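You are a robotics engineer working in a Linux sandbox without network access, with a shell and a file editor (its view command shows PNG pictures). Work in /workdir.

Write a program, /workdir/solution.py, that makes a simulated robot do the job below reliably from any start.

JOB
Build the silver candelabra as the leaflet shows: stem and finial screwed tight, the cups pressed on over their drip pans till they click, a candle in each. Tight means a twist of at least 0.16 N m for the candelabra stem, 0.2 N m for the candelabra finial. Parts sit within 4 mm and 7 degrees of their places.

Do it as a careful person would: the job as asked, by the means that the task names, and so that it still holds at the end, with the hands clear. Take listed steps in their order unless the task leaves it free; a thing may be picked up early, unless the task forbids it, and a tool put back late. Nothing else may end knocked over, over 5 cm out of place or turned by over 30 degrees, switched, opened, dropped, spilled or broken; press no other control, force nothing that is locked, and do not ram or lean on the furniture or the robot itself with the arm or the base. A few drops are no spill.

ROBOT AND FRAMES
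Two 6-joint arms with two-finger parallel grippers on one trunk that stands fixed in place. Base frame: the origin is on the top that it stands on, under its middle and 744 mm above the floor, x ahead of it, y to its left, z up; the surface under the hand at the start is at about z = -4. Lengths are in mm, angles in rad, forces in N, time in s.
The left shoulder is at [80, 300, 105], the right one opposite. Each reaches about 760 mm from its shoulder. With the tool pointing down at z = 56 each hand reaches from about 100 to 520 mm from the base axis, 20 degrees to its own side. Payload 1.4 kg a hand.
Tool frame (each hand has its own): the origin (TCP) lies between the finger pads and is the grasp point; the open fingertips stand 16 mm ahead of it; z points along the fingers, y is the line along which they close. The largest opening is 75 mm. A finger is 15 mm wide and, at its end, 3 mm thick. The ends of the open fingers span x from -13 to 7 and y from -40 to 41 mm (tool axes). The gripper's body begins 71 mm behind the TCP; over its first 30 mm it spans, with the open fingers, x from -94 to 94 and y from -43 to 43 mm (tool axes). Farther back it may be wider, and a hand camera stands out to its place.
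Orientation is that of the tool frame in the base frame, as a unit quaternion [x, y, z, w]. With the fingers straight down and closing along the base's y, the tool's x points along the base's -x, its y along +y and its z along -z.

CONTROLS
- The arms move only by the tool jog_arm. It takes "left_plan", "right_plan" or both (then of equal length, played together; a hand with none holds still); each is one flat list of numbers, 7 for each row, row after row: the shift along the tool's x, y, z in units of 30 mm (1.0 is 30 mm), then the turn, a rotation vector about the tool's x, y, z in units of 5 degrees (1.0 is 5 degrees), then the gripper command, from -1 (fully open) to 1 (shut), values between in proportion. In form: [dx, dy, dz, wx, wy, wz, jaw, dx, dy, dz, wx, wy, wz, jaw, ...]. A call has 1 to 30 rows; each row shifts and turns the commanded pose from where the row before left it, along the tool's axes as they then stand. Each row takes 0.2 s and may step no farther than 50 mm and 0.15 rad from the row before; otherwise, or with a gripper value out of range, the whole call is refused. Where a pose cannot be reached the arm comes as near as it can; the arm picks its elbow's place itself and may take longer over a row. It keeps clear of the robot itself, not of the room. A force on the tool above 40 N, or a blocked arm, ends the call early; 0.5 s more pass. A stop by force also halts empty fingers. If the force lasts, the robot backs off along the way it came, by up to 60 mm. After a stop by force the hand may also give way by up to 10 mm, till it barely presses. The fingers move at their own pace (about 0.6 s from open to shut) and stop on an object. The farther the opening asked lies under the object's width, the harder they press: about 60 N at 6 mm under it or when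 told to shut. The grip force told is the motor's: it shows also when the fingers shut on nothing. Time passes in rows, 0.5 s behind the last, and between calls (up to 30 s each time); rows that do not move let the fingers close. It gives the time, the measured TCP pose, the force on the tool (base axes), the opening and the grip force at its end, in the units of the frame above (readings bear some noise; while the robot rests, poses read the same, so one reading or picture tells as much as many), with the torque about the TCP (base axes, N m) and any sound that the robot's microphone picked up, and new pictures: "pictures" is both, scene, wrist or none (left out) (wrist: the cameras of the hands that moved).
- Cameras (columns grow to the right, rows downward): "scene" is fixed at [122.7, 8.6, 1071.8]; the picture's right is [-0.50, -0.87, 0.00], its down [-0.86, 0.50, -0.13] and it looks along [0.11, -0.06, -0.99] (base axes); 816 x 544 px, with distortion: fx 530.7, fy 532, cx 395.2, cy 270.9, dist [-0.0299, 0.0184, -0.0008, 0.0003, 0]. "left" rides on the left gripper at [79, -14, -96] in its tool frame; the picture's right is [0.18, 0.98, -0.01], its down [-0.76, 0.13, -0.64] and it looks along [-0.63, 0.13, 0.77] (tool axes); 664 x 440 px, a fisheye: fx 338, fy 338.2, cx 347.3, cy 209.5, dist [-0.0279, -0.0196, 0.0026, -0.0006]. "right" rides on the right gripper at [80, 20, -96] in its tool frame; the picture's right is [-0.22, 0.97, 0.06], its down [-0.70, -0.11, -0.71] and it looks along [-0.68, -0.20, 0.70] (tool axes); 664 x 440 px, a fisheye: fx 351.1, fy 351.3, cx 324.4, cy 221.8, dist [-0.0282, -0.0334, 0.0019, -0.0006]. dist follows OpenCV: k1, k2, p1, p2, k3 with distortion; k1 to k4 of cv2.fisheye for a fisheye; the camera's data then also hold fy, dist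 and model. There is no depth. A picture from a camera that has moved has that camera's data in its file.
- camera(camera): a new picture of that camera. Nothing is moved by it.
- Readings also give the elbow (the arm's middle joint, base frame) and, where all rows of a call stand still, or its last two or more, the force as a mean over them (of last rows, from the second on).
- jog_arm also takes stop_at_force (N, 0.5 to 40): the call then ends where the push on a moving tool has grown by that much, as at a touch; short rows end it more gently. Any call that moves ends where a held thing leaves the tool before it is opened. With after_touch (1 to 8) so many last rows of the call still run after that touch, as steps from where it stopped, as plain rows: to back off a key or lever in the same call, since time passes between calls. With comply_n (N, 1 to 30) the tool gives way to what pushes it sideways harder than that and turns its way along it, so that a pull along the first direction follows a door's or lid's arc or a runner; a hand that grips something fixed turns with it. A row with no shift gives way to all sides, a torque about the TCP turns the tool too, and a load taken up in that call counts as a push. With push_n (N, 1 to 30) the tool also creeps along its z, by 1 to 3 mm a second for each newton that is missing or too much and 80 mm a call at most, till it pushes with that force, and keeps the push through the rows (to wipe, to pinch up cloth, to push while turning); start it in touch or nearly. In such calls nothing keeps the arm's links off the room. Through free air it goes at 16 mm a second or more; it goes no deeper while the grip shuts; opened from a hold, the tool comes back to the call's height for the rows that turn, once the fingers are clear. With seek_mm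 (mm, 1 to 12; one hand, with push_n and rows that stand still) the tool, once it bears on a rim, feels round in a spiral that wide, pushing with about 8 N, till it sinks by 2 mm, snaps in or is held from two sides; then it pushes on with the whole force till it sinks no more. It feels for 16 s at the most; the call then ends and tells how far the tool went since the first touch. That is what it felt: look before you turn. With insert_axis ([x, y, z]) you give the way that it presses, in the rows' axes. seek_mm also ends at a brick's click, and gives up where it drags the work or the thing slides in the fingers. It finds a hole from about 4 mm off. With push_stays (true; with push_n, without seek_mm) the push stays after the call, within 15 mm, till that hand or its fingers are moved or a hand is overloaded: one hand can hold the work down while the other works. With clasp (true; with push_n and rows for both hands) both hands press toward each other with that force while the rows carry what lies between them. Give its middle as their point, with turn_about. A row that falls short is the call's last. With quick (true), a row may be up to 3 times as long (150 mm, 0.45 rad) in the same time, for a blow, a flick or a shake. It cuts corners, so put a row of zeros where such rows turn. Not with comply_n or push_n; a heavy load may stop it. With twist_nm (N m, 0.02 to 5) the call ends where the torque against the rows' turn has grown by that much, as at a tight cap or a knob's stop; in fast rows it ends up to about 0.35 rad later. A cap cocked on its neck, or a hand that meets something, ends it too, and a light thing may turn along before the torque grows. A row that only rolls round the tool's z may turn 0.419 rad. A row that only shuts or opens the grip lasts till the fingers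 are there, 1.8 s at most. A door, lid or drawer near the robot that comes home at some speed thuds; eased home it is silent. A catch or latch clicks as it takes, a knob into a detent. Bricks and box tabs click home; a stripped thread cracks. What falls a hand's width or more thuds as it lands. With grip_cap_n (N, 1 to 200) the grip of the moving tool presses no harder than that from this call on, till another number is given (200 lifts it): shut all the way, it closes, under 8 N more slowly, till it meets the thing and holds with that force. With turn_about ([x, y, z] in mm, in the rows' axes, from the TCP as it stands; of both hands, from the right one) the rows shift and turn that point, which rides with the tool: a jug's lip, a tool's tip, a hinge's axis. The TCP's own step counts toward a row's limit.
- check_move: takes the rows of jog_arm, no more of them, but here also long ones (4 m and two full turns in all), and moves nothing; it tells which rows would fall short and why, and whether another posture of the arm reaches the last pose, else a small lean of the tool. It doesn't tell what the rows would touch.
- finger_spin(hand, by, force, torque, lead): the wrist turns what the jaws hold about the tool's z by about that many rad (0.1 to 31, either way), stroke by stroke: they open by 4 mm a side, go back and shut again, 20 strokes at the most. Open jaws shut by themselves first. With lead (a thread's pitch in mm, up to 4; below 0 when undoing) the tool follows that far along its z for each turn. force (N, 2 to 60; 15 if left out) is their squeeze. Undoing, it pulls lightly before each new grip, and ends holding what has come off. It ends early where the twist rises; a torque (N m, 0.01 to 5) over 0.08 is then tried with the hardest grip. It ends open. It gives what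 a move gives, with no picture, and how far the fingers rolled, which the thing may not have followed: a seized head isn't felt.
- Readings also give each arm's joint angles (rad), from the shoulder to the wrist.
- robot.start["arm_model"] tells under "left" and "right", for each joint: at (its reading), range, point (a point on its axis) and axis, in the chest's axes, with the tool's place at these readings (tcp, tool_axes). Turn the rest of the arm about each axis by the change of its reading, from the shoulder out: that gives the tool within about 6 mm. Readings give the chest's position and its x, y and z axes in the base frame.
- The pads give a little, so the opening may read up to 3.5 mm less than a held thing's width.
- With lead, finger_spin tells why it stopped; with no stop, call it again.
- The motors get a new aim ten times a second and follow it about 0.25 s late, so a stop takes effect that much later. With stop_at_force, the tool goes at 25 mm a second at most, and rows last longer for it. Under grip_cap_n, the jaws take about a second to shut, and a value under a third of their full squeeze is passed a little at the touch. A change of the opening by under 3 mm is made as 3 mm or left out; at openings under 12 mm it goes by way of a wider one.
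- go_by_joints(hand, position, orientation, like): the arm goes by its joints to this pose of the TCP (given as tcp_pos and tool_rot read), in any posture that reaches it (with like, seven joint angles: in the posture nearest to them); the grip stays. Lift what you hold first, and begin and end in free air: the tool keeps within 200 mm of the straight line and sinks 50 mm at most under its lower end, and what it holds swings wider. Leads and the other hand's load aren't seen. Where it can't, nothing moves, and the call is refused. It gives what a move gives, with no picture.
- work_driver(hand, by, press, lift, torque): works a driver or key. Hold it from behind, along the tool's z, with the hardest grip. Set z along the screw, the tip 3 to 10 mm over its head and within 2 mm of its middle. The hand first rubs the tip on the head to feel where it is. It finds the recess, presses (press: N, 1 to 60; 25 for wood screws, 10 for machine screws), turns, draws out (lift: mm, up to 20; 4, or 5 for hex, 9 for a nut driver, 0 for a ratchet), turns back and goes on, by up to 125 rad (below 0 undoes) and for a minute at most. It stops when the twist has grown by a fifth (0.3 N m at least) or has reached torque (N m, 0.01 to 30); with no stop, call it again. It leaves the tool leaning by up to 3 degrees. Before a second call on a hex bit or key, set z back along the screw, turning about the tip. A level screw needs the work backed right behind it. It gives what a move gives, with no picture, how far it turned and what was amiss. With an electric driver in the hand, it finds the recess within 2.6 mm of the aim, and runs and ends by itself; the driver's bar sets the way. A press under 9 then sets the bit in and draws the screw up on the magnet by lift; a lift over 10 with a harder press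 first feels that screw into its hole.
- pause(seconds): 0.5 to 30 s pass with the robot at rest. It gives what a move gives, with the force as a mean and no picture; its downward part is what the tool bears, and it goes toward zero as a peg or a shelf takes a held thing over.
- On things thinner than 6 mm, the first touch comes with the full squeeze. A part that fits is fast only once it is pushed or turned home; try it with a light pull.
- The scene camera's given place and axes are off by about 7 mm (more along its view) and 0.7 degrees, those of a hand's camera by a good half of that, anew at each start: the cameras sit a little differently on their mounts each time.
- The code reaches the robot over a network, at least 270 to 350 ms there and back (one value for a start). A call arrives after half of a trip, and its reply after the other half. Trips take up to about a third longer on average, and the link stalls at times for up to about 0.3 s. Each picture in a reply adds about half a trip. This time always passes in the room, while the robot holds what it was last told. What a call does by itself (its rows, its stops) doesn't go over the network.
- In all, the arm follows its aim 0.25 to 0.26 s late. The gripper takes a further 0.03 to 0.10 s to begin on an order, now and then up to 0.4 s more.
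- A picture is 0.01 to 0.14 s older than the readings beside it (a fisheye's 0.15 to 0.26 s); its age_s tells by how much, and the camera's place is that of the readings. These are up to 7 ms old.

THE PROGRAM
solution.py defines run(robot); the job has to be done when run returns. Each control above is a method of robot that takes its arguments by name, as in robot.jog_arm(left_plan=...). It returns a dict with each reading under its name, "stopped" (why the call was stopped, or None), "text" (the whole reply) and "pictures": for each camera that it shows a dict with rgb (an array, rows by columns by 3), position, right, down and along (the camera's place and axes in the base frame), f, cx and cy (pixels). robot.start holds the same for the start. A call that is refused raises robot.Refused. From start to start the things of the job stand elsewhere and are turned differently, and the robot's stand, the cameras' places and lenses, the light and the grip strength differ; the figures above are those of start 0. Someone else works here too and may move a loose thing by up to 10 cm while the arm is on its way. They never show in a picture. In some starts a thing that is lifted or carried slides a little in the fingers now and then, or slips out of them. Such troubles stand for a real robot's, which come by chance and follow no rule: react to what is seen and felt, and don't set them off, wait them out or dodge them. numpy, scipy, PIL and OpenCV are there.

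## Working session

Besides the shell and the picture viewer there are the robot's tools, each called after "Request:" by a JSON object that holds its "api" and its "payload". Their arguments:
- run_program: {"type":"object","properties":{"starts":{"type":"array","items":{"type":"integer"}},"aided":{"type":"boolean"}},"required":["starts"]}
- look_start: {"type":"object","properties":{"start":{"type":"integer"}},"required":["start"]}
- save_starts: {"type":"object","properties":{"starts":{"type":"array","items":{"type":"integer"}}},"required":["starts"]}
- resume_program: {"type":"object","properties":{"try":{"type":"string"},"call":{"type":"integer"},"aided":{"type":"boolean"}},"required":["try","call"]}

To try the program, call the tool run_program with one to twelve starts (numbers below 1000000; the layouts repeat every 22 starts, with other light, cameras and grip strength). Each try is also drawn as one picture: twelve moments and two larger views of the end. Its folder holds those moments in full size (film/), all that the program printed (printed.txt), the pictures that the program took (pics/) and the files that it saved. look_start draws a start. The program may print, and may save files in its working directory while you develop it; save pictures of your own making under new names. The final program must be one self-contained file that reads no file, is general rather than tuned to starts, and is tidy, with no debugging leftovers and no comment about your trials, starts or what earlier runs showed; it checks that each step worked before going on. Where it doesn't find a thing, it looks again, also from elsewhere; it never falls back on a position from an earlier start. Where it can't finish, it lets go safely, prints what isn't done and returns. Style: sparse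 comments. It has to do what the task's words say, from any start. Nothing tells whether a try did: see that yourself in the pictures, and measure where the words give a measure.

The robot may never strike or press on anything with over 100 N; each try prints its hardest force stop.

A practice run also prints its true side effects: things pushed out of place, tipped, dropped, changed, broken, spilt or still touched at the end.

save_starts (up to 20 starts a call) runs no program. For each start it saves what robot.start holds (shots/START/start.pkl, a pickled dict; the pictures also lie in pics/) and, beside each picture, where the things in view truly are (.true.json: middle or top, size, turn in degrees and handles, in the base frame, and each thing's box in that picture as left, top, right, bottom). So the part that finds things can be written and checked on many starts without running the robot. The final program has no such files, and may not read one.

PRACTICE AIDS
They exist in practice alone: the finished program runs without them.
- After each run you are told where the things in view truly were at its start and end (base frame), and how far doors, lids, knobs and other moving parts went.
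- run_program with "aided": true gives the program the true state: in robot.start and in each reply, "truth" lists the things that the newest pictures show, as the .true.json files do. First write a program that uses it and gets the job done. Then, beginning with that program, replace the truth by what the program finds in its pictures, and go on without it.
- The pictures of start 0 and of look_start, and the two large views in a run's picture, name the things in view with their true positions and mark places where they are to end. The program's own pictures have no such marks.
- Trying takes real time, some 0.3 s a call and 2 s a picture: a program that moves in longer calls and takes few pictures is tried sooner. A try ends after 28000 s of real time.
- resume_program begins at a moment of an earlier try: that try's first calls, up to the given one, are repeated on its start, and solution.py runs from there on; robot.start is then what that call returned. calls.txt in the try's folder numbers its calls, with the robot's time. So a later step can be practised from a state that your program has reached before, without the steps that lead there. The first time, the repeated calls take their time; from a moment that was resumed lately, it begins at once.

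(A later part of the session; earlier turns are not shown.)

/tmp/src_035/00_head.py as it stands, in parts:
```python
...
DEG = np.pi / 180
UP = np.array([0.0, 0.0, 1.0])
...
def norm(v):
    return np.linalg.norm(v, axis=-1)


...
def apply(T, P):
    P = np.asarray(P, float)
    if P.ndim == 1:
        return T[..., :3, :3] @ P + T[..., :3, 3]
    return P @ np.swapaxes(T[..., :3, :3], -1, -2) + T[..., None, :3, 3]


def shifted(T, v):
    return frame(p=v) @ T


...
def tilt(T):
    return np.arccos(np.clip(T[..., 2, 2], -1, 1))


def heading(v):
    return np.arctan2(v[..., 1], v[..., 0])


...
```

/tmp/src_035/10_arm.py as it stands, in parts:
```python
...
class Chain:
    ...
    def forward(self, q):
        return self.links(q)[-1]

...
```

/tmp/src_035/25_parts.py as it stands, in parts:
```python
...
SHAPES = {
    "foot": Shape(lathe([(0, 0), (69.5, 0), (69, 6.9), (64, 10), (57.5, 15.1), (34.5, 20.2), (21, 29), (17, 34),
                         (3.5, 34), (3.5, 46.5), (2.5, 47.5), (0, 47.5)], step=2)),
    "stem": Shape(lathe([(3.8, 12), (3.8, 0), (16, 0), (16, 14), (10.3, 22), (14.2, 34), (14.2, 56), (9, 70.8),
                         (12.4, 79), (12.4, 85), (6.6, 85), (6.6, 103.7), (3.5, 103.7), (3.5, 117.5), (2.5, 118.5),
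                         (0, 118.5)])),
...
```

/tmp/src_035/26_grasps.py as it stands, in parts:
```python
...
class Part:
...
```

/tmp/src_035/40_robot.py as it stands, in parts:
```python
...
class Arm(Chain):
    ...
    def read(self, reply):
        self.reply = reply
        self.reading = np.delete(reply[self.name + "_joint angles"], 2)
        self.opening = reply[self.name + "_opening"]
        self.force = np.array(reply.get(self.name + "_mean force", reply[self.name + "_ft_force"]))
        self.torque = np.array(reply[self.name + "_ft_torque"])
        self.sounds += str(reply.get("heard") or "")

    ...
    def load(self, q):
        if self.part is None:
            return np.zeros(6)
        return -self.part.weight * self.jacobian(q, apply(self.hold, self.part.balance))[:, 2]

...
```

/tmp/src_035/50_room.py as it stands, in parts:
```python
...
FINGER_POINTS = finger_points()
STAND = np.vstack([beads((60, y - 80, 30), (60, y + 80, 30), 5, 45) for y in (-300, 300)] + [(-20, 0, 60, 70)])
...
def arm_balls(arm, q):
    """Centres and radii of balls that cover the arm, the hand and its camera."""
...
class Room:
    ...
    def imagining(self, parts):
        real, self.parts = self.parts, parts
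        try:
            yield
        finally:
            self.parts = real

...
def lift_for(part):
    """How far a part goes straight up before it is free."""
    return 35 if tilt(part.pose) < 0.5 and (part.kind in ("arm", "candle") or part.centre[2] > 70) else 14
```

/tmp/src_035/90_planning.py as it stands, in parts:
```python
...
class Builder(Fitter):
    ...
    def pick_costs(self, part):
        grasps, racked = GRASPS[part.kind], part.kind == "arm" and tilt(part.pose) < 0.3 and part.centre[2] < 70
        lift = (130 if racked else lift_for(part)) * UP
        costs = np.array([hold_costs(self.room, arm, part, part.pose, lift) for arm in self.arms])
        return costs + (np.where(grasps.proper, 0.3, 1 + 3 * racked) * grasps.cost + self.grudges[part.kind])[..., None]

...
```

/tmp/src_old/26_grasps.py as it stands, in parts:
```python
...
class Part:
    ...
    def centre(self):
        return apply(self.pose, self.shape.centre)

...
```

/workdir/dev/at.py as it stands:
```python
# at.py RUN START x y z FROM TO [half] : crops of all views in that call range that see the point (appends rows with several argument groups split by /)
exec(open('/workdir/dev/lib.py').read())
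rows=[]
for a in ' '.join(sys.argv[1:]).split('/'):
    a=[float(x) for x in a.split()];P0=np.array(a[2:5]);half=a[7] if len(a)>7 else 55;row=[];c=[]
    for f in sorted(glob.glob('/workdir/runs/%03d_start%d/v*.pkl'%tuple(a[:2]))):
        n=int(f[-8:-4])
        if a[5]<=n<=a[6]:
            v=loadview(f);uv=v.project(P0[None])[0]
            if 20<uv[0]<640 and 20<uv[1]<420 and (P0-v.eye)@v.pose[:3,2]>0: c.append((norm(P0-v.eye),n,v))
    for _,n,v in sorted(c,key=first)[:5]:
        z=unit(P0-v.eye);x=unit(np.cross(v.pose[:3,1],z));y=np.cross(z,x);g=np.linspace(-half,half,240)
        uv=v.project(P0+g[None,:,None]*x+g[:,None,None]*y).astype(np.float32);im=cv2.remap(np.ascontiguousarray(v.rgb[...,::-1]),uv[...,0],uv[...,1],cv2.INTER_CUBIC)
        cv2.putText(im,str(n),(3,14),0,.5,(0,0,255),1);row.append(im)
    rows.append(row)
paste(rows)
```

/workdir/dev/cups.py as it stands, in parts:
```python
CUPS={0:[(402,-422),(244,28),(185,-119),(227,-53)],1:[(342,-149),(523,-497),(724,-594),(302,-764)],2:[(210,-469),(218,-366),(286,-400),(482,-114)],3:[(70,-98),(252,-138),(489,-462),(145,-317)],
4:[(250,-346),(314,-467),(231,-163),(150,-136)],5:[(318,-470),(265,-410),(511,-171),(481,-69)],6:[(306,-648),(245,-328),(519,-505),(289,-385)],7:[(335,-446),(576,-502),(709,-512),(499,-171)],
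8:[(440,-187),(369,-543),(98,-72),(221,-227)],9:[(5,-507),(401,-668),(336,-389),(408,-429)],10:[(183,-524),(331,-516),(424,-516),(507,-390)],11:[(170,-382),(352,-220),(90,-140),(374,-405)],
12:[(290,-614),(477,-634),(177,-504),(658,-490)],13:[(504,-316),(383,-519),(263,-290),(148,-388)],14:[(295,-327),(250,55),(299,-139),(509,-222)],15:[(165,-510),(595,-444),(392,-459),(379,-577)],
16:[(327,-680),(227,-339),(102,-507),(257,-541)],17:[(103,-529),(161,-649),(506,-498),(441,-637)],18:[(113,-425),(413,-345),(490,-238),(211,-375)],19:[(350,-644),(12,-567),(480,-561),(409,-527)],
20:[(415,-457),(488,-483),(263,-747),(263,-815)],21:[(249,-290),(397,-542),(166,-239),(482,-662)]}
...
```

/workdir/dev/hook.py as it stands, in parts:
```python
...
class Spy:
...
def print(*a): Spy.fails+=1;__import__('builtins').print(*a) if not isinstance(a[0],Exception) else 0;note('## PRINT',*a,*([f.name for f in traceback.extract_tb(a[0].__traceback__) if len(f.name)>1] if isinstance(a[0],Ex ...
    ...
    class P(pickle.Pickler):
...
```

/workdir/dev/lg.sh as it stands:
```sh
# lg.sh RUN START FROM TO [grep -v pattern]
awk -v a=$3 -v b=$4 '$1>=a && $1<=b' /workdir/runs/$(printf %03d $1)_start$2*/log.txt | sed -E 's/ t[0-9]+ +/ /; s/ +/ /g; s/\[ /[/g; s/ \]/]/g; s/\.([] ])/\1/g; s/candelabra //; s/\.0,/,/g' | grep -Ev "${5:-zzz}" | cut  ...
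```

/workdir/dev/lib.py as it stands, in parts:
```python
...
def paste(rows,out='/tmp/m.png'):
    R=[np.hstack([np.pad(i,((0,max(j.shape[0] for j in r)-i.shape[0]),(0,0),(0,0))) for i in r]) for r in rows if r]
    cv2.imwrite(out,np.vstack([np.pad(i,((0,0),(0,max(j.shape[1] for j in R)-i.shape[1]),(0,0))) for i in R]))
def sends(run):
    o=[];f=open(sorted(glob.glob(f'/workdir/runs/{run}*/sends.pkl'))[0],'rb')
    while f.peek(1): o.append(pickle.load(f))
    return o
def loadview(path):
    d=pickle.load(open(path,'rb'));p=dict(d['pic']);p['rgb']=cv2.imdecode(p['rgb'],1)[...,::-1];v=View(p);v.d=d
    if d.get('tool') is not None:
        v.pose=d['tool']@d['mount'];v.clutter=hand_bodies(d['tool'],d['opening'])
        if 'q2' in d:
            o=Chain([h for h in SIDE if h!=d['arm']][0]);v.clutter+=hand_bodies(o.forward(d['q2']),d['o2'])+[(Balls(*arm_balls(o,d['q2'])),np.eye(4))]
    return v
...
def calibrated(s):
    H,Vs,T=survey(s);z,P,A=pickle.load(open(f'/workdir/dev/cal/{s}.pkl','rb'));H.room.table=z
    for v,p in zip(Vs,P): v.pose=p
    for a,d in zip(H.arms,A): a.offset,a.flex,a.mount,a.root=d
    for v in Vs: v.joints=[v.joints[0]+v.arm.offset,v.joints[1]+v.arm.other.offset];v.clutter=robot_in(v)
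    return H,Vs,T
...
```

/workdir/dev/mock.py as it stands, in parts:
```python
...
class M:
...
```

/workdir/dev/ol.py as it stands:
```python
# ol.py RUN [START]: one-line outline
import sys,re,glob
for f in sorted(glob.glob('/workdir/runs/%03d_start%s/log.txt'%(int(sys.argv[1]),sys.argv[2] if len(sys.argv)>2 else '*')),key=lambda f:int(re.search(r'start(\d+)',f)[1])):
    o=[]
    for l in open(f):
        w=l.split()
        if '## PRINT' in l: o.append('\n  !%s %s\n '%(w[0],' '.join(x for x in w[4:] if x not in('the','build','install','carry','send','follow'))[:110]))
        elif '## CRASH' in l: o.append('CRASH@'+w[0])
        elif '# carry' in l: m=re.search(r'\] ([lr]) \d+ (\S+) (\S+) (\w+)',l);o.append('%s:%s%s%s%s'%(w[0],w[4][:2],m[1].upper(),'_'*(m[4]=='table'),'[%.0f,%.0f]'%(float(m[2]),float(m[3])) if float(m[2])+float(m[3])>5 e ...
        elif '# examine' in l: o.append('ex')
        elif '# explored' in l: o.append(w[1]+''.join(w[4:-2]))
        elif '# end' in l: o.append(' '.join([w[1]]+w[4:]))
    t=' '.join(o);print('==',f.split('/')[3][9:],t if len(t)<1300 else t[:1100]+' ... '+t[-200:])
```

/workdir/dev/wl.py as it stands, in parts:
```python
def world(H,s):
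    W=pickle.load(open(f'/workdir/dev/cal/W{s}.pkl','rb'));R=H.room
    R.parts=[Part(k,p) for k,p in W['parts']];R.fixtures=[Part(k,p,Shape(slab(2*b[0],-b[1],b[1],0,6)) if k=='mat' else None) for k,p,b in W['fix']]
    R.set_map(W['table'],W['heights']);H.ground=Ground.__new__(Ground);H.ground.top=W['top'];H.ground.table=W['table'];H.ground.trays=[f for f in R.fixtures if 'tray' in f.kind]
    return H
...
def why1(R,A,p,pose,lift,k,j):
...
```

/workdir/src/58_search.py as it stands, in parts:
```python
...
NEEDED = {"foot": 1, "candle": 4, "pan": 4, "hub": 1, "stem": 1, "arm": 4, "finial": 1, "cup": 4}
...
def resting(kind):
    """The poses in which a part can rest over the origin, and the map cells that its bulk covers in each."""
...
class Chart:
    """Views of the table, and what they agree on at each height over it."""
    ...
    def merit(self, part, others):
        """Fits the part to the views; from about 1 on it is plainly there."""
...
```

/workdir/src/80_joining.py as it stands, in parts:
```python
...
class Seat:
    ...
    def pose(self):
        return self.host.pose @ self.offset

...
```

```bash
cd /workdir; export OMP_NUM_THREADS=1; sh dev/lg.sh 35 86 870 1245 "search|peek|register|settle" | head -70; cat dev/ortho.py | cut -c1-250; cat dev/t8.py | cut -c1-300
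```

```text
873 T arm [555, -375, 141.0] yaw -29.0 tilt 2 d [7.8 -3.5 -5.8]
873 match r host5 0.36 [-0.4 -1.2 0.1] [0.2 -0.3 -0.1]
873 match l host5 0.33 [-0.3 0.1 0.1] [0.1 0.2 -1.5]
873 match rl host5 0.32 [0.2 0.2 -0.1] [0 -0 -0.2]
873 match r host3 0.29 [-0.1 0.2 -0.3] [0.3 0.2 -0.1]
873 match l host3 0.33 [0.9 0.1 -0.2] [0.1 0.1 -0.2]
873 check_seat rl arm 0.31 [-0.7 0.1 0.6] [1.2 0.5 -1.4]
873 # seated arm [-0.8 0 0] 2.2 False
873 # examine arm [663.5 -638.4 10.4] 1.28
884 # carry arm [662 -638 12] r 1965 33.2 7.7 table [269 -377 4] lean 65
887 take_hold r arm 0.23 [-0.1 3.6 0.8] [-1.3 -0.4 -0.4]
894 ## PRINT the arm is gone build install carry pick take_hold
894 # recover
906 # examine arm [639.1 -658.5 12.7] 1.31
916 # carry arm [641 -659 13] r 4991 13.5 10.8 table [269 -397 4] lean 99
919 take_hold r arm 0.23 [1.1 -2.9 -0.7] [-0.6 -0.1 -1.8]
926 ## PRINT the arm is gone build install carry pick take_hold
926 # recover
1101 # examine arm [639.9 -660.6 12.6] 1.07
1111 # carry arm [642 -660 11] r 1330 15.9 0.7 table [273 -385 43] lean 90
1114 take_hold r arm 0.28 [-0.4 1.9 0.8] [-1.3 -0.9 1.7]
1121 ## PRINT the arm is gone build install carry pick take_hold
1121 # recover
1144 # examine arm [643.5 -661.3 11.3] 1.13
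1153 # carry arm [645 -662 10] r 4991 15.8 10.8 table [261 -447 4] lean 99
1156 take_hold r arm 0.27 [-0.1 -4.2 1.3] [-1.8 1 -1.4]
1163 ## PRINT the arm is gone build install carry pick take_hold
1163 # recover
1182 # examine arm [643.5 -659.9 6.5] 1.06
1193 # carry arm [641 -658 11] r 1552 19.9 1.1 table [308 -429 52] lean 108
1196 take_hold r arm 0.33 [3.8 2.1 2.1] [0.3 -4.5 1.4]
1203 ## PRINT the arm is gone build install carry pick take_hold
1203 # recover
1219 # examine arm [651.1 -664.8 12.9] 1.05
1229 # carry arm [650 -665 12] r 1327 7.9 0.0 table [280 -390 52] lean 117
1232 take_hold r arm 0.25 [-4.1 -2.1 -0.4] [0.9 -0.9 5.3]
1239 ## PRINT the arm is gone build install carry pick take_hold
1239 # recover
# ortho.py S... : sharpest-view top picture of the table with known parts
exec(open('/workdir/dev/lib.py').read())
o=[]
for s in map(int,sys.argv[1:]):
    H,Vs,T=calibrated(s);W=pickle.load(open(f'/workdir/dev/cal/W{s}.pkl','rb'))
    x,y=np.meshgrid(np.arange(780,-80,-1.1),np.arange(150,-880,-1.1),indexing='ij');P=np.dstack([x,y,0*x+H.room.table+14]);best=0*x;im=np.zeros((*x.shape,3),np.uint8)
    for v in Vs:
        uv,w=from_above(v,P);m=w>best;im[m]=sample(v.rgb[...,::-1].copy(),uv)[m];best=np.maximum(best,w)
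    for k,p in W['parts']:
        c=apply(p,SHAPES[k].centre)
        if k=='cup': cv2.circle(im,(int((150-c[1])/1.1),int((780-c[0])/1.1)),26,(255,0,0),1)
    o.append(im)
paste([o])
exec(open('/workdir/dev/lib.py').read())
for s in map(int,sys.argv[1:]):
    H,Vs,T=calibrated(s);G=Ground(H.arms,Vs,H.room.table);C=Chart(G,Vs)
    H.sweep=lambda:Vs;calibrate=lambda *a:G.table;U=[]
    def seek(chart,hints,*a): pass
    H.seek=seek;_s=Chart.search
    def search(*a,**k): f,u=_s(*a,**k);U[:]=u;return f,u
    Chart.search=search;H.explore();Chart.search=_s;m={k:v for k,v in H.missing().items() if v}
    for p in U:
        if H.missing()[p.kind] and p.kind=='cup' and not overlap(p,H.room.parts): H.room.parts.append(p)
    for k in NEEDED:
        for t in T:
            if t['name']==NAME[k] and H.missing()[k] and all(norm(p.centre-t['centre'])>25 for p in H.room.parts if p.kind==k):
                R=about(2,t['yaw']*DEG)@about(0,t['tilt']*DEG);H.room.parts.append(Part(k,frame(R,np.add(t['centre'],[0,0,2.7])-R@SHAPES[k].centre)))
    print(s,m,{k:v for k,v in H.missing().items() if v},end='; ',flush=True)
    pickle.dump(dict(parts=[(p.kind,p.pose) for p in H.room.parts],fix=[(p.kind,p.pose,p.shape.box[1]-2) for p in G.fixtures],table=G.table,heights=G.heights(H.room.parts),top=G.top),open(f'/workdir/dev/cal/W{s}.pkl','wb'))
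```

```bash
cd /workdir; export OMP_NUM_THREADS=1; cat /tmp/o1 /tmp/o2 | sort -n | tail -9 | cut -c1-200; cat > dev/mkw.py <<'E'
exec(open('/workdir/dev/lib.py').read());exec(open('/workdir/dev/cups.py').read())
for s in range(22):
    W=pickle.load(open(f'/workdir/dev/cal/W{s}.pkl','rb'));P=[(k,p) for k,p,m in pickle.load(open(f'/workdir/dev/cal/P{s}.pkl','rb'))]
    c=lambda k,p:apply(p,SHAPES[k].centre)[:2]
    has=lambda k,x:any(j==k and norm(c(j,p)-x)<26 for j,p in P)
    for k,p in W['parts']:
        if sum(j==k for j,_ in P)<NEEDED[k] and not has(k,c(k,p)) and (k!='cup' or any(norm(c(k,p)-x)<26 for x in CUPS[s])): P.append((k,p))
    for x in CUPS[s]:
        if not has('cup',x): P.append(('cup',shifted(resting('cup')[0][3],[*x,W['table']])));print(s,'guess cup',x)
    print(s,{k:n-sum(j==k for j,_ in P) for k,n in NEEDED.items() if n!=sum(j==k for j,_ in P)},end=' ')
    W['parts']=P;pickle.dump(W,open(f'/workdir/dev/cal/W{s}.pkl','wb'))
E
mkdir -p /tmp/Wold; cp dev/cal/W*.pkl /tmp/Wold/; python3 dev/mkw.py; python3 - <<'E'
exec(open('/workdir/dev/lib.py').read())
S=sends('035_start86');A=Chain('right')
for a,b in((886,894),(918,926),(1113,1121),(1195,1203),(1231,1239)):
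  for d in S:
    if a<=d['n']<=b: T=A.forward(d['q']);print(d['n'],d['by'],T[:3,3].round(1),'z',T[:3,2].round(2),'lag',((d['aim']-d['read'])/DEG).round(1),'q3 %.2f'%d['q'][2],'o',d['o'],'F',d['F'])
  print()
E
```

```text
28 42s low cup[ 290 -386]1.11  | miss | near
30 40s low  | miss | near
33 41s low  | miss | near pan[436 439]1.01 pan[451 534]1.00 fin[ 360 -419]1.12 fin[ 357 -414]0.96
36 40s low  | miss | near pan[292 747]1.09 pan[291 743]1.01
37 43s low  | miss arm[443. 205.] | near fin[ 378 -575]1.04 fin[ 377 -575]1.04
49 44s low  | miss | near pan[237 543]1.02
53 43s low  | miss | near
66 47s low  | miss | near pan[388 631]0.96
69 43s low  | miss | near pan[453 581]1.08 fin[ 487 -464]0.95
0 {} 1 guess cup (724, -594)
1 {} 2 {} 3 {} 4 guess cup (150, -136)
4 {} 5 {} 6 {} 7 {} 8 {} 9 {} 10 {} 11 {} 12 guess cup (658, -490)
12 {} 13 {} 14 {} 15 {} 16 {} 17 {} 18 {} 19 {} 20 {} 21 {} 887 g [ 610.1 -578.1   35.3] z [ 0.44 -0.67 -0.59] lag [ 0.2  1.3  0.8 -1.   0.9  0.5] q3 1.04 o 17.5 F [ 1.07 -0.33  1.41]
888 take_hold [ 633.  -605.1   14.2] z [ 0.45 -0.69 -0.56] lag [-0.7  1.8 -0.7  0.7 -0.8 -0.7] q3 0.81 o 17.5 F [-7.3  3.8  0.8]
889 take_hold [ 633.7 -609.5   13.8] z [ 0.46 -0.68 -0.57] lag [-0.6  0.5 -0.1  2.3 -1.8  1. ] q3 0.80 o 17.1 F [-0.01  0.64  2.72]
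890 take_hold [ 634.3 -610.3   14.4] z [ 0.47 -0.67 -0.57] lag [-0.7  0.4 -0.1  3.9 -2.1  0.8] q3 0.80 o 17.1 F [0.13 0.65 2.68]
891 take_hold [ 629.  -608.5    9.4] z [ 0.46 -0.65 -0.61] lag [-0.4  0.5 -0.   1.4 -0.8  0.5] q3 0.80 o 0.0 F [-0.43  0.51  0.99]
892 let_go [ 628.6 -609.2    8.9] z [ 0.46 -0.65 -0.61] lag [-0.2  0.1 -0.2  0.8 -0.5 -0. ] q3 0.80 o 0.0 F [ 4.1 -1.6  0.8]
893 let_go [ 631.1 -610.9   14.6] z [ 0.47 -0.66 -0.59] lag [-0.2  0.3 -0.   1.6 -0.7  0.1] q3 0.80 o 16.8 F [ 1.81 -0.43  1.85]
894 let_go [ 608.6 -583.1   32.1] z [ 0.46 -0.65 -0.6 ] lag [ 0.4 -2.1  1.3 -1.1  0.8  0.4] q3 1.06 o 17.1 F [ 5.58 -2.09 -0.08]

919 g [ 640.9 -647.3   41.9] z [ 0.55 -0.51 -0.66] lag [-0.1  1.6 -1.6  1.3  0.5  0.7] q3 1.05 o 17.1 F [-5.59  3.62  0.04]
920 take_hold [ 674.9 -667.2   13.8] z [ 0.56 -0.52 -0.65] lag [-0.5  1.6 -0.7  1.1 -0.3 -0.6] q3 0.62 o 17.1 F [-4.9  3.5  1. ]
921 take_hold [ 672.8 -668.    13.8] z [ 0.54 -0.53 -0.65] lag [-0.1  0.7 -0.1  1.5  1.5 -0.2] q3 0.61 o 17.1 F [-5.03  3.62  0.28]
922 take_hold [ 674.1 -671.2   12.7] z [ 0.55 -0.54 -0.64] lag [-0.3  0.3  1.2  0.2  0.6  0.1] q3 0.63 o 16.8 F [ 2.28 -1.26  2.31]
923 take_hold [ 675.2 -671.3   14.1] z [ 0.56 -0.54 -0.63] lag [-0.3  0.3  1.2  0.5  0.8  0.1] q3 0.63 o 0.0 F [ 2.58 -1.2   1.7 ]
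924 let_go [ 676.3 -669.5   14. ] z [ 0.56 -0.54 -0.63] lag [-0.1  0.1 -0.   0.5  0.2 -0.1] q3 0.63 o 0.0 F [-4.9  4.1  0.1]
925 let_go [ 675.6 -669.    12.5] z [ 0.55 -0.54 -0.64] lag [-0.1  0.1 -0.2  0.4  0.2  0. ] q3 0.63 o 16.8 F [-4.05  2.51  0.41]
926 let_go [ 646.2 -644.2   26.6] z [ 0.53 -0.53 -0.66] lag [ 0.4 -2.   1.2 -1.4  0.7  0.5] q3 1.02 o 17.1 F [ 5.56 -3.23 -0.72]

1114 g [ 578.4 -596.2   32.8] z [ 0.33 -0.61 -0.72] lag [ 0.1 -1.9  0.6 -0.9  0.9  0.4] q3 1.01 o 17.1 F [ 4.58 -1.45 -0.36]
1115 take_hold [ 593.2 -628.4   14. ] z [ 0.38 -0.63 -0.68] lag [-0.2  1.7 -1.7  1.1 -0.4 -0.5] q3 0.95 o 17.1 F [-6.6  3.   0.2]
1116 take_hold [ 595.4 -628.4   13.6] z [ 0.39 -0.61 -0.69] lag [-0.4  0.1  0.1  0.1 -0.7  0.7] q3 0.94 o 17.1 F [-0.81  0.34  0.37]
1117 take_hold [ 595.6 -627.3   12.7] z [ 0.39 -0.61 -0.69] lag [-0.3 -0.1 -0.3  1.4 -0.2  0.1] q3 0.94 o 17.1 F [ 0.11 -0.22  0.28]
1118 take_hold [ 594.5 -628.4   16.6] z [ 0.38 -0.62 -0.69] lag [-0.3  0.2 -0.3  1.3 -0.7  0.1] q3 0.94 o 0.0 F [ 0.75 -0.19  0.1 ]
1119 let_go [ 594.6 -627.3   16.4] z [ 0.38 -0.62 -0.69] lag [-0.2 -0.2 -0.2  0.1  0.1 -0. ] q3 0.95 o 0.0 F [-0.9  1.1 -0.6]
1120 let_go [ 594.6 -627.3   16.4] z [ 0.38 -0.62 -0.69] lag [-0.2 -0.2 -0.2  0.1  0.1 -0. ] q3 0.95 o 17.1 F [ 0.2   0.38 -0.63]
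1121 let_go [ 574.3 -599.9   45.3] z [ 0.38 -0.62 -0.69] lag [ 0.2 -1.4  0.   1.3  0.6  0.4] q3 1.14 o 17.1 F [ 4.95 -1.91 -0.36]

1196 g [ 575.2 -624.4   67. ] z [ 0.42 -0.18 -0.89] lag [ 0.3  1.3 -0.6  0.5  0.4  0.4] q3 0.80 o 17.1 F [-4.81  3.3  -1.16]
1197 take_hold [ 596.8 -631.5   23.6] z [ 0.5  -0.16 -0.85] lag [ 0.3  2.1 -0.6 -1.   0.7  0.9] q3 0.85 o 17.1 F [-6.6  6.1  1.8]
1198 take_hold [ 599.8 -630.4   21.4] z [ 0.52 -0.16 -0.84] lag [ 0.   0.8  1.6 -0.6  0.7  0.5] q3 0.88 o 17.1 F [ 0.83 -2.13  5.5 ]
1199 take_hold [ 599.8 -630.9   21.6] z [ 0.52 -0.16 -0.84] lag [ 0.   0.7  1.6 -0.1  1.3  0.5] q3 0.90 o 16.8 F [ 2.07 -2.8   5.47]
1200 take_hold [ 599.4 -629.3   18.2] z [ 0.52 -0.15 -0.84] lag [0.  0.7 0.8 0.4 1.7 0.4] q3 0.92 o 0.0 F [ 2.17 -1.99  4.56]
1201 let_go [ 599.9 -628.6   19.1] z [ 0.53 -0.15 -0.84] lag [-0.   0.   0.3  0.2  0.3 -0.1] q3 0.92 o 0.0 F [ 1.9 -2.2  1.1]
1202 let_go [ 598.5 -623.8   15.1] z [ 0.52 -0.13 -0.84] lag [-0.2  0.  -0.1 -0.2  0.7  0.1] q3 0.93 o 17.1 F [ 2.07 -1.46  0.66]
1203 let_go [ 572.6 -616.7   43.2] z [ 0.51 -0.13 -0.85] lag [-0.3 -1.6  0.7  0.9 -0.6 -0.4] q3 1.07 o 17.1 F [ 4.55 -3.36 -0.04]

1232 g [ 566.8 -623.2   38.8] z [ 0.64 -0.31 -0.7 ] lag [-0.3 -1.7  0.7 -1.  -0.6 -0.4] q3 1.40 o 17.1 F [ 4.2  -2.14 -0.15]
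1233 take_hold [ 589.  -645.4   17.3] z [ 0.69 -0.25 -0.68] lag [ 0.3  2.  -2.1  1.1  0.3  0.5] q3 1.27 o 17.1 F [-7.   3.3 -0.3]
1234 take_hold [ 591.9 -645.    17.3] z [ 0.71 -0.25 -0.66] lag [ 0.1  0.5  0.8 -1.  -1.   0.1] q3 1.30 o 17.1 F [-0.33  0.57  4.97]
1235 take_hold [ 591.7 -647.2   18.4] z [ 0.72 -0.23 -0.65] lag [-0.2  0.   0.2  1.5 -1.  -0.4] q3 1.30 o 17.1 F [ 1.18 -0.27  2.14]
1236 take_hold [ 591.5 -646.1   17.1] z [ 0.72 -0.23 -0.66] lag [-0.2  0.   0.1  1.4 -0.7 -0.4] q3 1.30 o 0.0 F [ 2.12 -1.02  0.45]
1237 let_go [ 591.9 -645.4   18. ] z [ 0.72 -0.23 -0.65] lag [ 0.  -0.2 -0.1  0.2  0.   0.2] q3 1.30 o 0.0 F [ 1.8 -1.4 -1.9]
1238 let_go [ 594.6 -645.1   20.1] z [ 0.73 -0.23 -0.65] lag [-0.1 -0.2 -0.1  0.9  0.   0.2] q3 1.30 o 17.1 F [ 1.42 -1.06  0.04]
1239 let_go [ 563.5 -632.4   47.3] z [ 0.73 -0.22 -0.65] lag [-0.4 -1.7  0.8 -0.2 -0.7 -0.5] q3 1.48 o 17.1 F [ 3.77 -2.05 -0.54]
```

```bash
cd /workdir; export OMP_NUM_THREADS=1; python3 - <<'E'
exec(open('/workdir/dev/lib.py').read())
rows=[[],[]]
for n in (887,1114,1232):
    v=loadview('/workdir/runs/035_start86/v%04d.pkl'%n);rows[0].append(cv2.resize(v.rgb[...,::-1],None,fx=.75,fy=.75))
    print(n,[(t['centre'],t['yaw'],t['tilt'],t['foot_top_z']) for t in v.d['truth'] if 'a arm' in t['name'] and t['centre'][1]<-500],[ (apply(p,SHAPES[k].centre).round(),round(tilt(p)/DEG),round(heading(p[:,0])/DEG)) for k,p,_ in v.d['parts'] if k=='arm' and p[1,3]<-500])
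for n in (887,919,1114,1196,1232): rows[1].append(cv2.resize(cv2.imread('/workdir/runs/035_start86/f%04d_take_hold_arm.jpg'%n),(298,298)))
paste(rows)
E
grep explored runs/035_start86/log.txt
```

```text
887 [([554.0, -644.0, 11.0], -166.0, 108, [-13.0, 35.0]), ([675.0, -641.0, 7.0], -15.0, 103, [-13.0, 26.0])] [(array([ 540., -640.,   17.]), 107, -167), (array([ 662., -638.,   12.]), 102, -15)]
1114 [([557.0, -642.0, 10.0], -162.0, 106, [-13.0, 33.0]), ([653.0, -662.0, 5.0], -58.0, 90, [-8.0, 17.0])] [(array([ 540., -640.,   17.]), 107, -167), (array([ 642., -660.,   11.]), 91, -59)]
1232 [([563.0, -647.0, 11.0], -170.0, 94, [-2.0, 24.0]), ([664.0, -668.0, 4.0], -62.0, 94, [-10.0, 19.0])] [(array([ 540., -640.,   17.]), 107, -167), (array([ 650., -665.,   12.]), 95, -58)]
121 t299 # explored {} table -3.3
```

View /tmp/m.png

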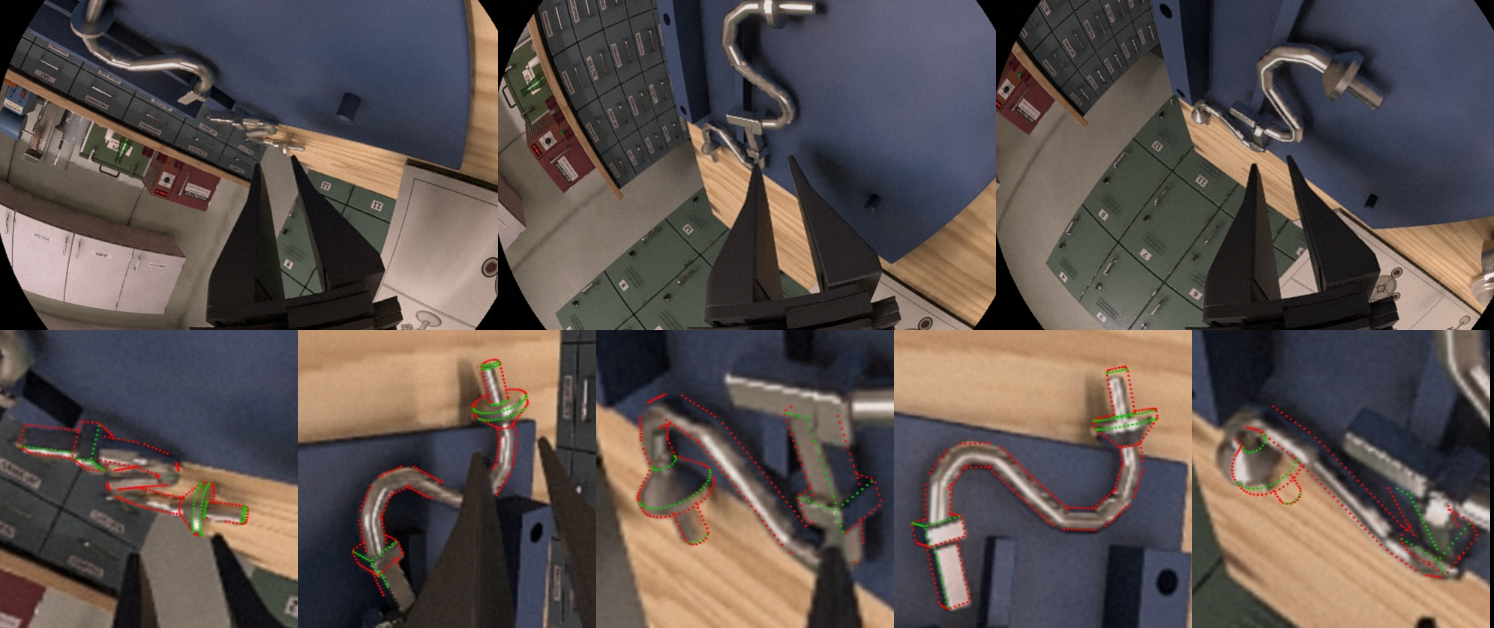

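```bash
cd /workdir; export OMP_NUM_THREADS=1; cat > dev/hard.py <<'E'
exec(open('/workdir/dev/mock.py').read().split("if __name__")[0])
for s in map(int,sys.argv[1:]):
    rb=M();B=world(Builder(rb),s);R=B.room
    for p in R.parts:
        if p.placed: continue
        c=B.pick_costs(p)
        if c.min()>4:
            with R.imagining([x for x in R.parts if x is p or x.placed]):
                d=B.pick_costs(p);print(s,p.kind,p.centre.round(),'tilt %.0f'%(tilt(p.pose)/DEG),'r %.0f'%min(norm((p.centre-a.base)[:2]) for a in B.arms),'%.1f alone %.1f'%(c.min(),d.min()),flush=True)
                if 4<d.min()<99: a,k,j=np.unravel_index(d.argmin(),d.shape);why1(R,B.arms[a],p,p.pose,lift_for(p)*UP,k,j)
E
(python3 dev/hard.py $(seq 0 10) > /tmp/o3 2>&1 &  python3 dev/hard.py $(seq 11 21) > /tmp/o4 2>&1; wait); cat /tmp/o3 /tmp/o4 | cut -c1-200; cat /tmp/o1 /tmp/o2 | sort -n | tail -6 | cut -c1-200
```

```text
0 finial [158. 282.  12.] tilt 86 r 99 7.5 alone 1.8
1 arm [ 164. -297.    4.] tilt 79 r 104 5.0 alone 2.4
1 arm [ 675. -751.    6.] tilt 108 r 763 28.0 alone 25.4
     r 3927 tilt63 roll-62 ['arm tray -1.2 s1.2', 'arm tray 3.3 s0.0', 'arm tray 2.1 s1.7'] [-0.51  1.44  0.4   0.2   1.73 -1.38]
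1 cup [ 724. -594.    8.] tilt 77 r 726 inf alone inf
7 cup [ 711. -512.   10.] tilt 76 r 685 37.5 alone 37.5
     r 46 tilt42 roll41 ['table -2.7 s0.0', 'map 0.7 s0.0', 'map 1.5 s0.0'] [-0.37  1.08  0.86  0.47  1.64  1.81]
9 cup [ 401. -668.    9.] tilt 79 r 502 12.0 alone 11.9
     r 78 tilt3 roll-1 ['pan tray -0.6 s0.0', 'map 7.6 s0.5', 'map 6.8 s0.0'] [-0.74  0.91  0.92  1.28  1.6  -1.86]
11 cup [ 170. -381.   21.] tilt 76 r 137 4.0 alone 3.2
12 cup [ 476. -633.   10.] tilt 76 r 533 6.1 alone 0.7
12 cup [ 658. -490.    8.] tilt 77 r 627 14.5 alone 14.5
     r 38 tilt37 roll29 ['table -0.5 s0.5', 'map 8.3 s0.0', 'map 5.8 s2.4'] [-0.42  1.21  0.49  0.83  1.36  0.66]
20 arm [ 663. -640.   11.] tilt 102 r 692 10.3 alone 10.3
     r 472 tilt51 roll36 ['arm tray -0.3 s0.0', 'foot 9.0 s0.0', 'arm tray 5.1 s0.1'] [-0.61  1.2   0.62  0.43  1.41  0.72]
21 cup [ 481. -662.   13.] tilt 75 r 555 5.9 alone 0.3
49 44s low  | miss | near pan[237 543]1.02
53 43s low  | miss | near
66 47s low  | miss | near pan[388 631]0.96
69 43s low  | miss | near pan[453 581]1.08 fin[ 487 -464]0.95
73 44s low can[ 523 -532]1.04  | miss cup[ 709. -512.] | near pan[311 445]1.10
78 48s low  | miss cup[ 658. -490.] | near pan[321 343]1.08 pan[303 248]0.99
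```

```bash
cd /workdir; export OMP_NUM_THREADS=1
sh dev/lg.sh 35 69 0 9999 | grep -B6 -A1 "meet" | cut -c1-200 | head -40; cat dev/cl.py | cut -c1-250; grep "meet" runs/03[2-5]*/log.txt | cut -c1-230 | head -20
```

```text
1169 picked 19.8
1169 T red candle [181, -397, 87.0] yaw 148.0 tilt 1 d [-3.4 -5.4 -6]
1172 hold r candle 0.74 [-1.9 -0.3 1.5] [-0.4 0.7 -0.7]
1178 put_down r candle 0.73 [-0 -0 -1.4] [0.2 -0.5 2.4]
1178 # carry cup [132 -340 16] r 84 4.4 0.2 table [230 -120 9] lean 108
1181 take_hold r cup 0.30 [-1.2 -0.3 1.5] [-0.4 0.6 -0]
1182 !! {'right hand out of reach, approached as far as the arm can': "row 7 (row 7: the arm would meet the robot's body; short by
1182 ## PRINT the right arm stopped: row 7 (row 7: the arm would meet the robot's body; short by 6.0 mm and 0.0 rad) build install
1182 # recover
--
1200 inspect rlr cup 0.31 [0 -0.6 1.3] [1.6 0.4 0.3]
1200 inspect rlr cup 0.31 [0.1 -0.1 -0.3] [1.1 -0.1 -0.3]
1200 inspect rlr arm 0.36 [-0.8 -0.2 1] [0.3 -1 -0.3]
1200 inspect rlr arm 0.32 [-1.1 0.2 1.2] [0.5 0 -0.1]
1200 # carry cup [132 -340 16] r 84 5.4 0.2 table [230 -120 9] lean 108
1203 take_hold r cup 0.33 [-1.7 0.5 1.7] [-0.9 0.4 -0.4]
1204 !! {'right hand out of reach, approached as far as the arm can': "row 4 (row 4: the arm would meet the robot's body; short by
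1204 ## PRINT the right arm stopped: row 4 (row 4: the arm would meet the robot's body; short by 4.0 mm and 0.017 rad) build insta
1204 # recover
--
1222 inspect rlr cup 0.33 [0.1 -1.3 0.9] [0.2 -0.4 -0.3]
1222 inspect rlr cup 0.31 [-0 -0.3 -0.4] [1 -0.1 -0.1]
1222 inspect rlr arm 0.37 [-0.5 -0.2 0.7] [-0.4 0.2 0.1]
1222 inspect rlr arm 0.31 [-0.6 -0.2 0.6] [0.4 -0.4 -0.1]
1222 # carry cup [132 -340 16] r 84 6.6 0.2 table [230 -120 9] lean 108
1225 take_hold r cup 0.31 [-2 0.5 1.6] [-0.1 -0.5 0.6]
1226 !! {'right hand out of reach, approached as far as the arm can': "row 4 (row 4: the arm would meet the robot's body; short by
1226 ## PRINT the right arm stopped: row 4 (row 4: the arm would meet the robot's body; short by 6.0 mm and 0.035 rad) build insta
1226 # recover
# cl.py RUN START n... : model gaps (mm) of hand regions / held part to built parts
exec(open('/workdir/dev/lib.py').read())
run,st=map(int,sys.argv[1:3]);D=glob.glob('/workdir/runs/%03d_start%d*'%(run,st))[0];f=open(D+'/sends.pkl','rb');S={}
try:
    while 1: d=pickle.load(f);S[d['n']]=d
except EOFError: pass
for n in map(int,sys.argv[3:]):
    d=S[n];vs=sorted(int(x[-8:-4]) for x in glob.glob(D+'/v*.pkl'))
    v=next(w for w in (pickle.load(open(D+'/v%04d.pkl'%k,'rb')) for k in vs[::-1] if k<=n) if w['arm']==d['h'])
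    A=Chain(d['h']);A.root=v['tool']@inv(A.forward(v['q']));T=A.forward(d['q']);b,r=arm_balls(A,d['q']);F=FINGER_POINTS+[0,d['o']/2,0]
    G={'fore':(b[16:22],r[16:22]),'wrist':(b[22:25],r[22:25]),'barrel':(b[25:29],r[25:29]),'cam':(b[29:30],r[29:30]),'brk':(b[30:35],r[30:35]),'plate':(b[35:],r[35:]),'fing':(apply(T,np.vstack([F,F*[1,-1,1]])),0)}
    if v['held']: G['held']=(apply(T@v['hold'],SHAPES[v['held']].sparse),0)
    o=sorted(((SHAPES[k].distance(apply(inv(p),P))-rad).min(),g,k) for g,(P,rad) in G.items() for k,p,pl in v['parts'] if pl or norm(p[:3,3]-(T@v['hold'])[:3,3])>25)
    print(n,*['%s-%s %.1f'%(g,k,x) for x,g,k in o[:4]],'self %.1f'%(norm(b[22:,None]-b[:14])-r[22:,None]-r[:14]).min(),'cam',b[29].round())
runs/035_start69/log.txt:1182 t2823 !! {'right hand out of reach, approached as far as the arm can': "row 7 (row 7: the arm would meet the robot's body; short by 6.0 mm and 0.0 rad)"}
runs/035_start69/log.txt:1182 t2823 ## PRINT the right arm stopped: row 7 (row 7: the arm would meet the robot's body; short by 6.0 mm and 0.0 rad) build install carry pick take_hold follow send send
runs/035_start69/log.txt:1204 t2879 !! {'right hand out of reach, approached as far as the arm can': "row 4 (row 4: the arm would meet the robot's body; short by 4.0 mm and 0.017 rad)"}
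runs/035_start69/log.txt:1204 t2879 ## PRINT the right arm stopped: row 4 (row 4: the arm would meet the robot's body; short by 4.0 mm and 0.017 rad) build install carry pick take_hold follow send send
runs/035_start69/log.txt:1226 t2933 !! {'right hand out of reach, approached as far as the arm can': "row 4 (row 4: the arm would meet the robot's body; short by 6.0 mm and 0.035 rad)"}
runs/035_start69/log.txt:1226 t2933 ## PRINT the right arm stopped: row 4 (row 4: the arm would meet the robot's body; short by 6.0 mm and 0.035 rad) build install carry pick take_hold follow send send
```

```bash
cd /workdir; export OMP_NUM_THREADS=1; python3 dev/ol.py 035 | cut -c1-330 | grep -A12 -E "== (66|69|82|85)" | grep -v "^--" | head -50; python3 dev/at.py 23 1 724 -594 10 0 900 70 / 23 1 675 -751 10 0 900 80 / 34 53 401 -668 10 0 9000 60 / 35 78 658 -490 10 0 9000 60
```

```text
== 66 t229{} 103:stL 353:huR ex 406:fiL_ 422:fiL 575:arL 609:arR 650:arL_ 686:arR 
  !698 arm is gone insert reach move check_hold
  724:arR ex 773:arL_ 791:arR 823:paR 866:paL 904:paL 938:paR 971:cuR 1013:cuR 1052:cuL 1092:cuR_ 1111:cuR 1151:caR 1184:caR 1222:caL 
  !1233 candle sits badly in fingers insert check_hold
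  1255:caR 1292:caL 
  !1343 The candelabra is built.
  t3157 real 4541 busy 3964 cpu 373 mem 366
== 69 t225{} 103:stL_ 121:stR 317:fiR_ 
  !379 right arm stopped: row 1 (row 1: arm can't take that pose from this posture; short by 0.0 mm and 0.052 rad) sc
  416:huL 457:fiR 601:arL 638:arL 671:arL_ 703:arL_ 737:arR 774:arL 
  !787 arm is gone insert reach move check_hold
  811:arR 860:paR 892:paR 925:paR 960:paR 992:cuR 1034:cuR 1071:cuR_ 1087:cuL ex 
  !1139 cup is gone examine
  ex 1162:caR_ 1178:cuR_ 
  !1182 right arm stopped: row 7 (row 7: arm would meet robot's body; short by 6.0 mm and 0.0 rad) pick take_hold
  1200:cuR_[5,0] 
  !1204 right arm stopped: row 4 (row 4: arm would meet robot's body; short by 4.0 mm and 0.017 rad) pick take_hold
  1222:cuR_[7,0] 
  !1226 right arm stopped: row 4 (row 4: arm would meet robot's body; short by 6.0 mm and 0.035 rad) pick take_hold
  1242:cuR_[6,1] 1275:cuL 1317:caR 1351:caL 1385:caR 1421:caR 
== 82 t223{} 103:stR 193:arR_ 355:huR 386:fiR 523:arL 556:arR_ 577:arR_ 594:arL_ 615:arL_[7,4] 647:arL_[4,1] 
  !650 arm is gone pick take_hold
  662:arR 
  !670 arm is gone pick check_hold
  686:arL_ 717:arR 750:arR 785:arR[2,4] 
  !830 arm sits badly in fingers insert check_hold
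  856:arR[3,4] 
  !901 arm sits badly in fingers insert check_hold
  926:arR[3,3] 965:paR 997:paR 1035:paR 1084:paR ex 1128:cuR 1165:cuR ex 1214:cuR_ 1233:cuL ex 1286:cuR_ 1305:cuR ex 1350:caR 1381:caR 1411:caR ex 1462:caR 
  !1508 The candelabra is built.
  t3563 real 5130 busy 4442 cpu 472 mem 379
== 85 t227{} ex 114:stL_ 135:stR 394:huR ex 441:fiL_[10,0] 459:fiR 598:arL[2,4] 639:arR 676:arR_ 706:arL 739:arR 791:paR 826:paR 859:paR 892:paR 925:cuR_ 945:cuL 985:cuR_ 1005:cuL 1051:cuR_ 1071:cuR 1113:cuR_ 1131:cuR 1171:caR 1197:caR 1228:caR 1260:caR 
  !1308 The candelabra is built.
  t3107 real 4642 busy 3996 cpu 408 mem 374
== 86 t299{} 121:stR 475:arR_ 
  !498 stem is gone shift_foot drag take_hold
  ex 563:huR_ 582:huR ex 628:fiR 761:arR 793:arR_ 814:arR_ 840:arR ex 884:arR_[33,8] 
  !894 arm is gone pick take_hold
  ex 916:arR_[14,11] 
  !926 arm is gone pick take_hold
  ex 1111:arR_[16,1] 
  !1121 arm is gone pick take_hold
  ex 1153:arR_[16,11] 
  !1163 arm is gone pick take_hold
```

View /tmp/m.png

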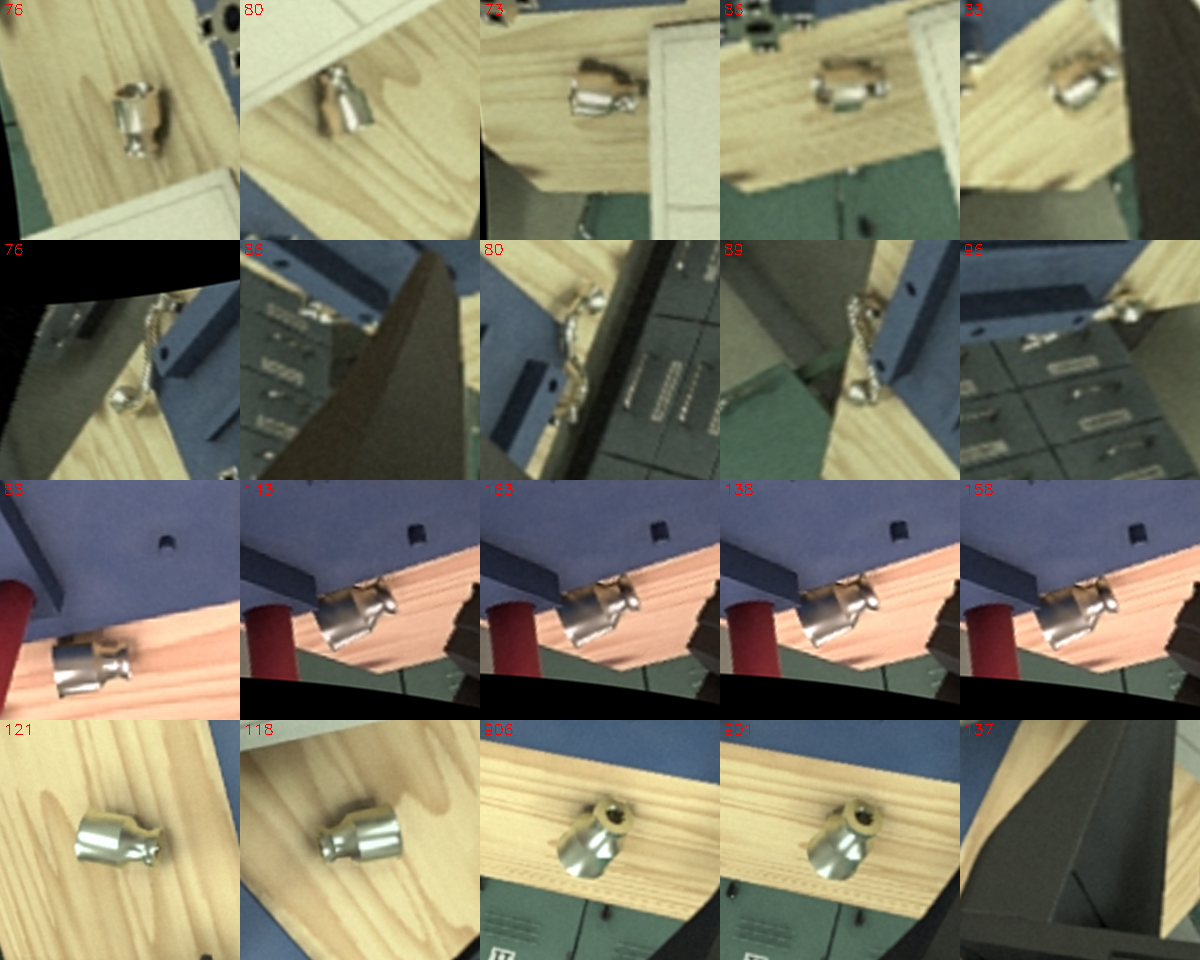

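```bash
cd /workdir; export OMP_NUM_THREADS=1; cat /tmp/o1 /tmp/o2 | sort -n | tail -4 | cut -c1-200; python3 - <<'E'
exec(open('/workdir/dev/lib.py').read())
S={d['n']:d for d in sends('035_start69')};A=Chain('right')
for n in (1182,1204,1226,1246,1247):
    d=S[n];q=d['read'];T=A.forward(q);b,r=arm_balls(A,q);F=FINGER_POINTS+[0,d['o']/2,0]
    G={'fore':(b[16:22],r[16:22]),'wrist':(b[22:25],r[22:25]),'barrel':(b[25:29],r[25:29]),'cam':(b[29:30],r[29:30]),'brk':(b[30:35],r[30:35]),'plate':(b[35:],r[35:]),'fing':(apply(T,np.vstack([F,F*[1,-1,1]])),np.zeros(1))}
    print(n,d['by'],T[:3,3],T[:3,2],'o',d['o'],*['%s %.0f'%(g,(norm(P[:,None]-STAND[:,:3])-STAND[:,3]-rad[:,None]).min()) for g,(P,rad) in G.items()],'| upper',*['%s %.0f'%(g,(norm(P[:,None]-b[:14])-r[:14]-rad[:,None]).min()) for g,(P,rad) in G.items()],'cam',b[29].round())
for s,x in ((1,(724,-594)),(12,(658,-490))):
    H,Vs,T=calibrated(s);W=pickle.load(open(f'/workdir/dev/cal/W{s}.pkl','rb'));C=Chart.__new__(Chart);C.views=Vs;C.ground=H.room;o=[]
    for p in resting('cup')[0][1:26:2]:
        P=Part('cup',shifted(p,[*x,W['table']]));o.append((C.merit(P,[]),P))
    m,P=max(o,key=first);print(s,m,P.centre,P.pose[:3,2])
    W['parts']=[(k,P.pose if k=='cup' and norm(apply(p,SHAPES[k].centre)[:2]-x)<5 else p) for k,p in W['parts']];pickle.dump(W,open(f'/workdir/dev/cal/W{s}.pkl','wb'))
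E
```

```text
81 88s low FALSE arm[443 205]1.91 | miss | near
82 81s low can[ 227 -619]1.12 can[ 149 -612]1.09  | miss | near
85 43s low  | miss | near fin[  17 -561]1.18 fin[  17 -561]1.12
86 43s low  | miss | near pan[ 526 -638]0.97
1182 take_hold [ 127.98 -349.38   38.45] [-0.28  0.22 -0.93] o 35.6 fore 206 wrist 161 barrel 85 cam 65 brk 75 plate 62 fing 6 | upper fore 16 wrist 140 barrel 63 cam 23 brk 34 plate 28 fing 18 cam [  73. -391.  159.]
1204 take_hold [ 128.19 -351.84   51.71] [-0.28  0.2  -0.94] o 36.8 fore 217 wrist 170 barrel 93 cam 79 brk 89 plate 72 fing 7 | upper fore 17 wrist 143 barrel 65 cam 27 brk 38 plate 32 fing 16 cam [  73. -391.  173.]
1226 take_hold [ 128.78 -352.51   53.13] [-0.28  0.19 -0.94] o 36.8 fore 219 wrist 171 barrel 94 cam 80 brk 90 plate 73 fing 8 | upper fore 18 wrist 144 barrel 66 cam 29 brk 40 plate 32 fing 16 cam [  74. -394.  174.]Traceback (most recent call last):
  File "<stdin>", line 4, in <module>
KeyError: 1246
```

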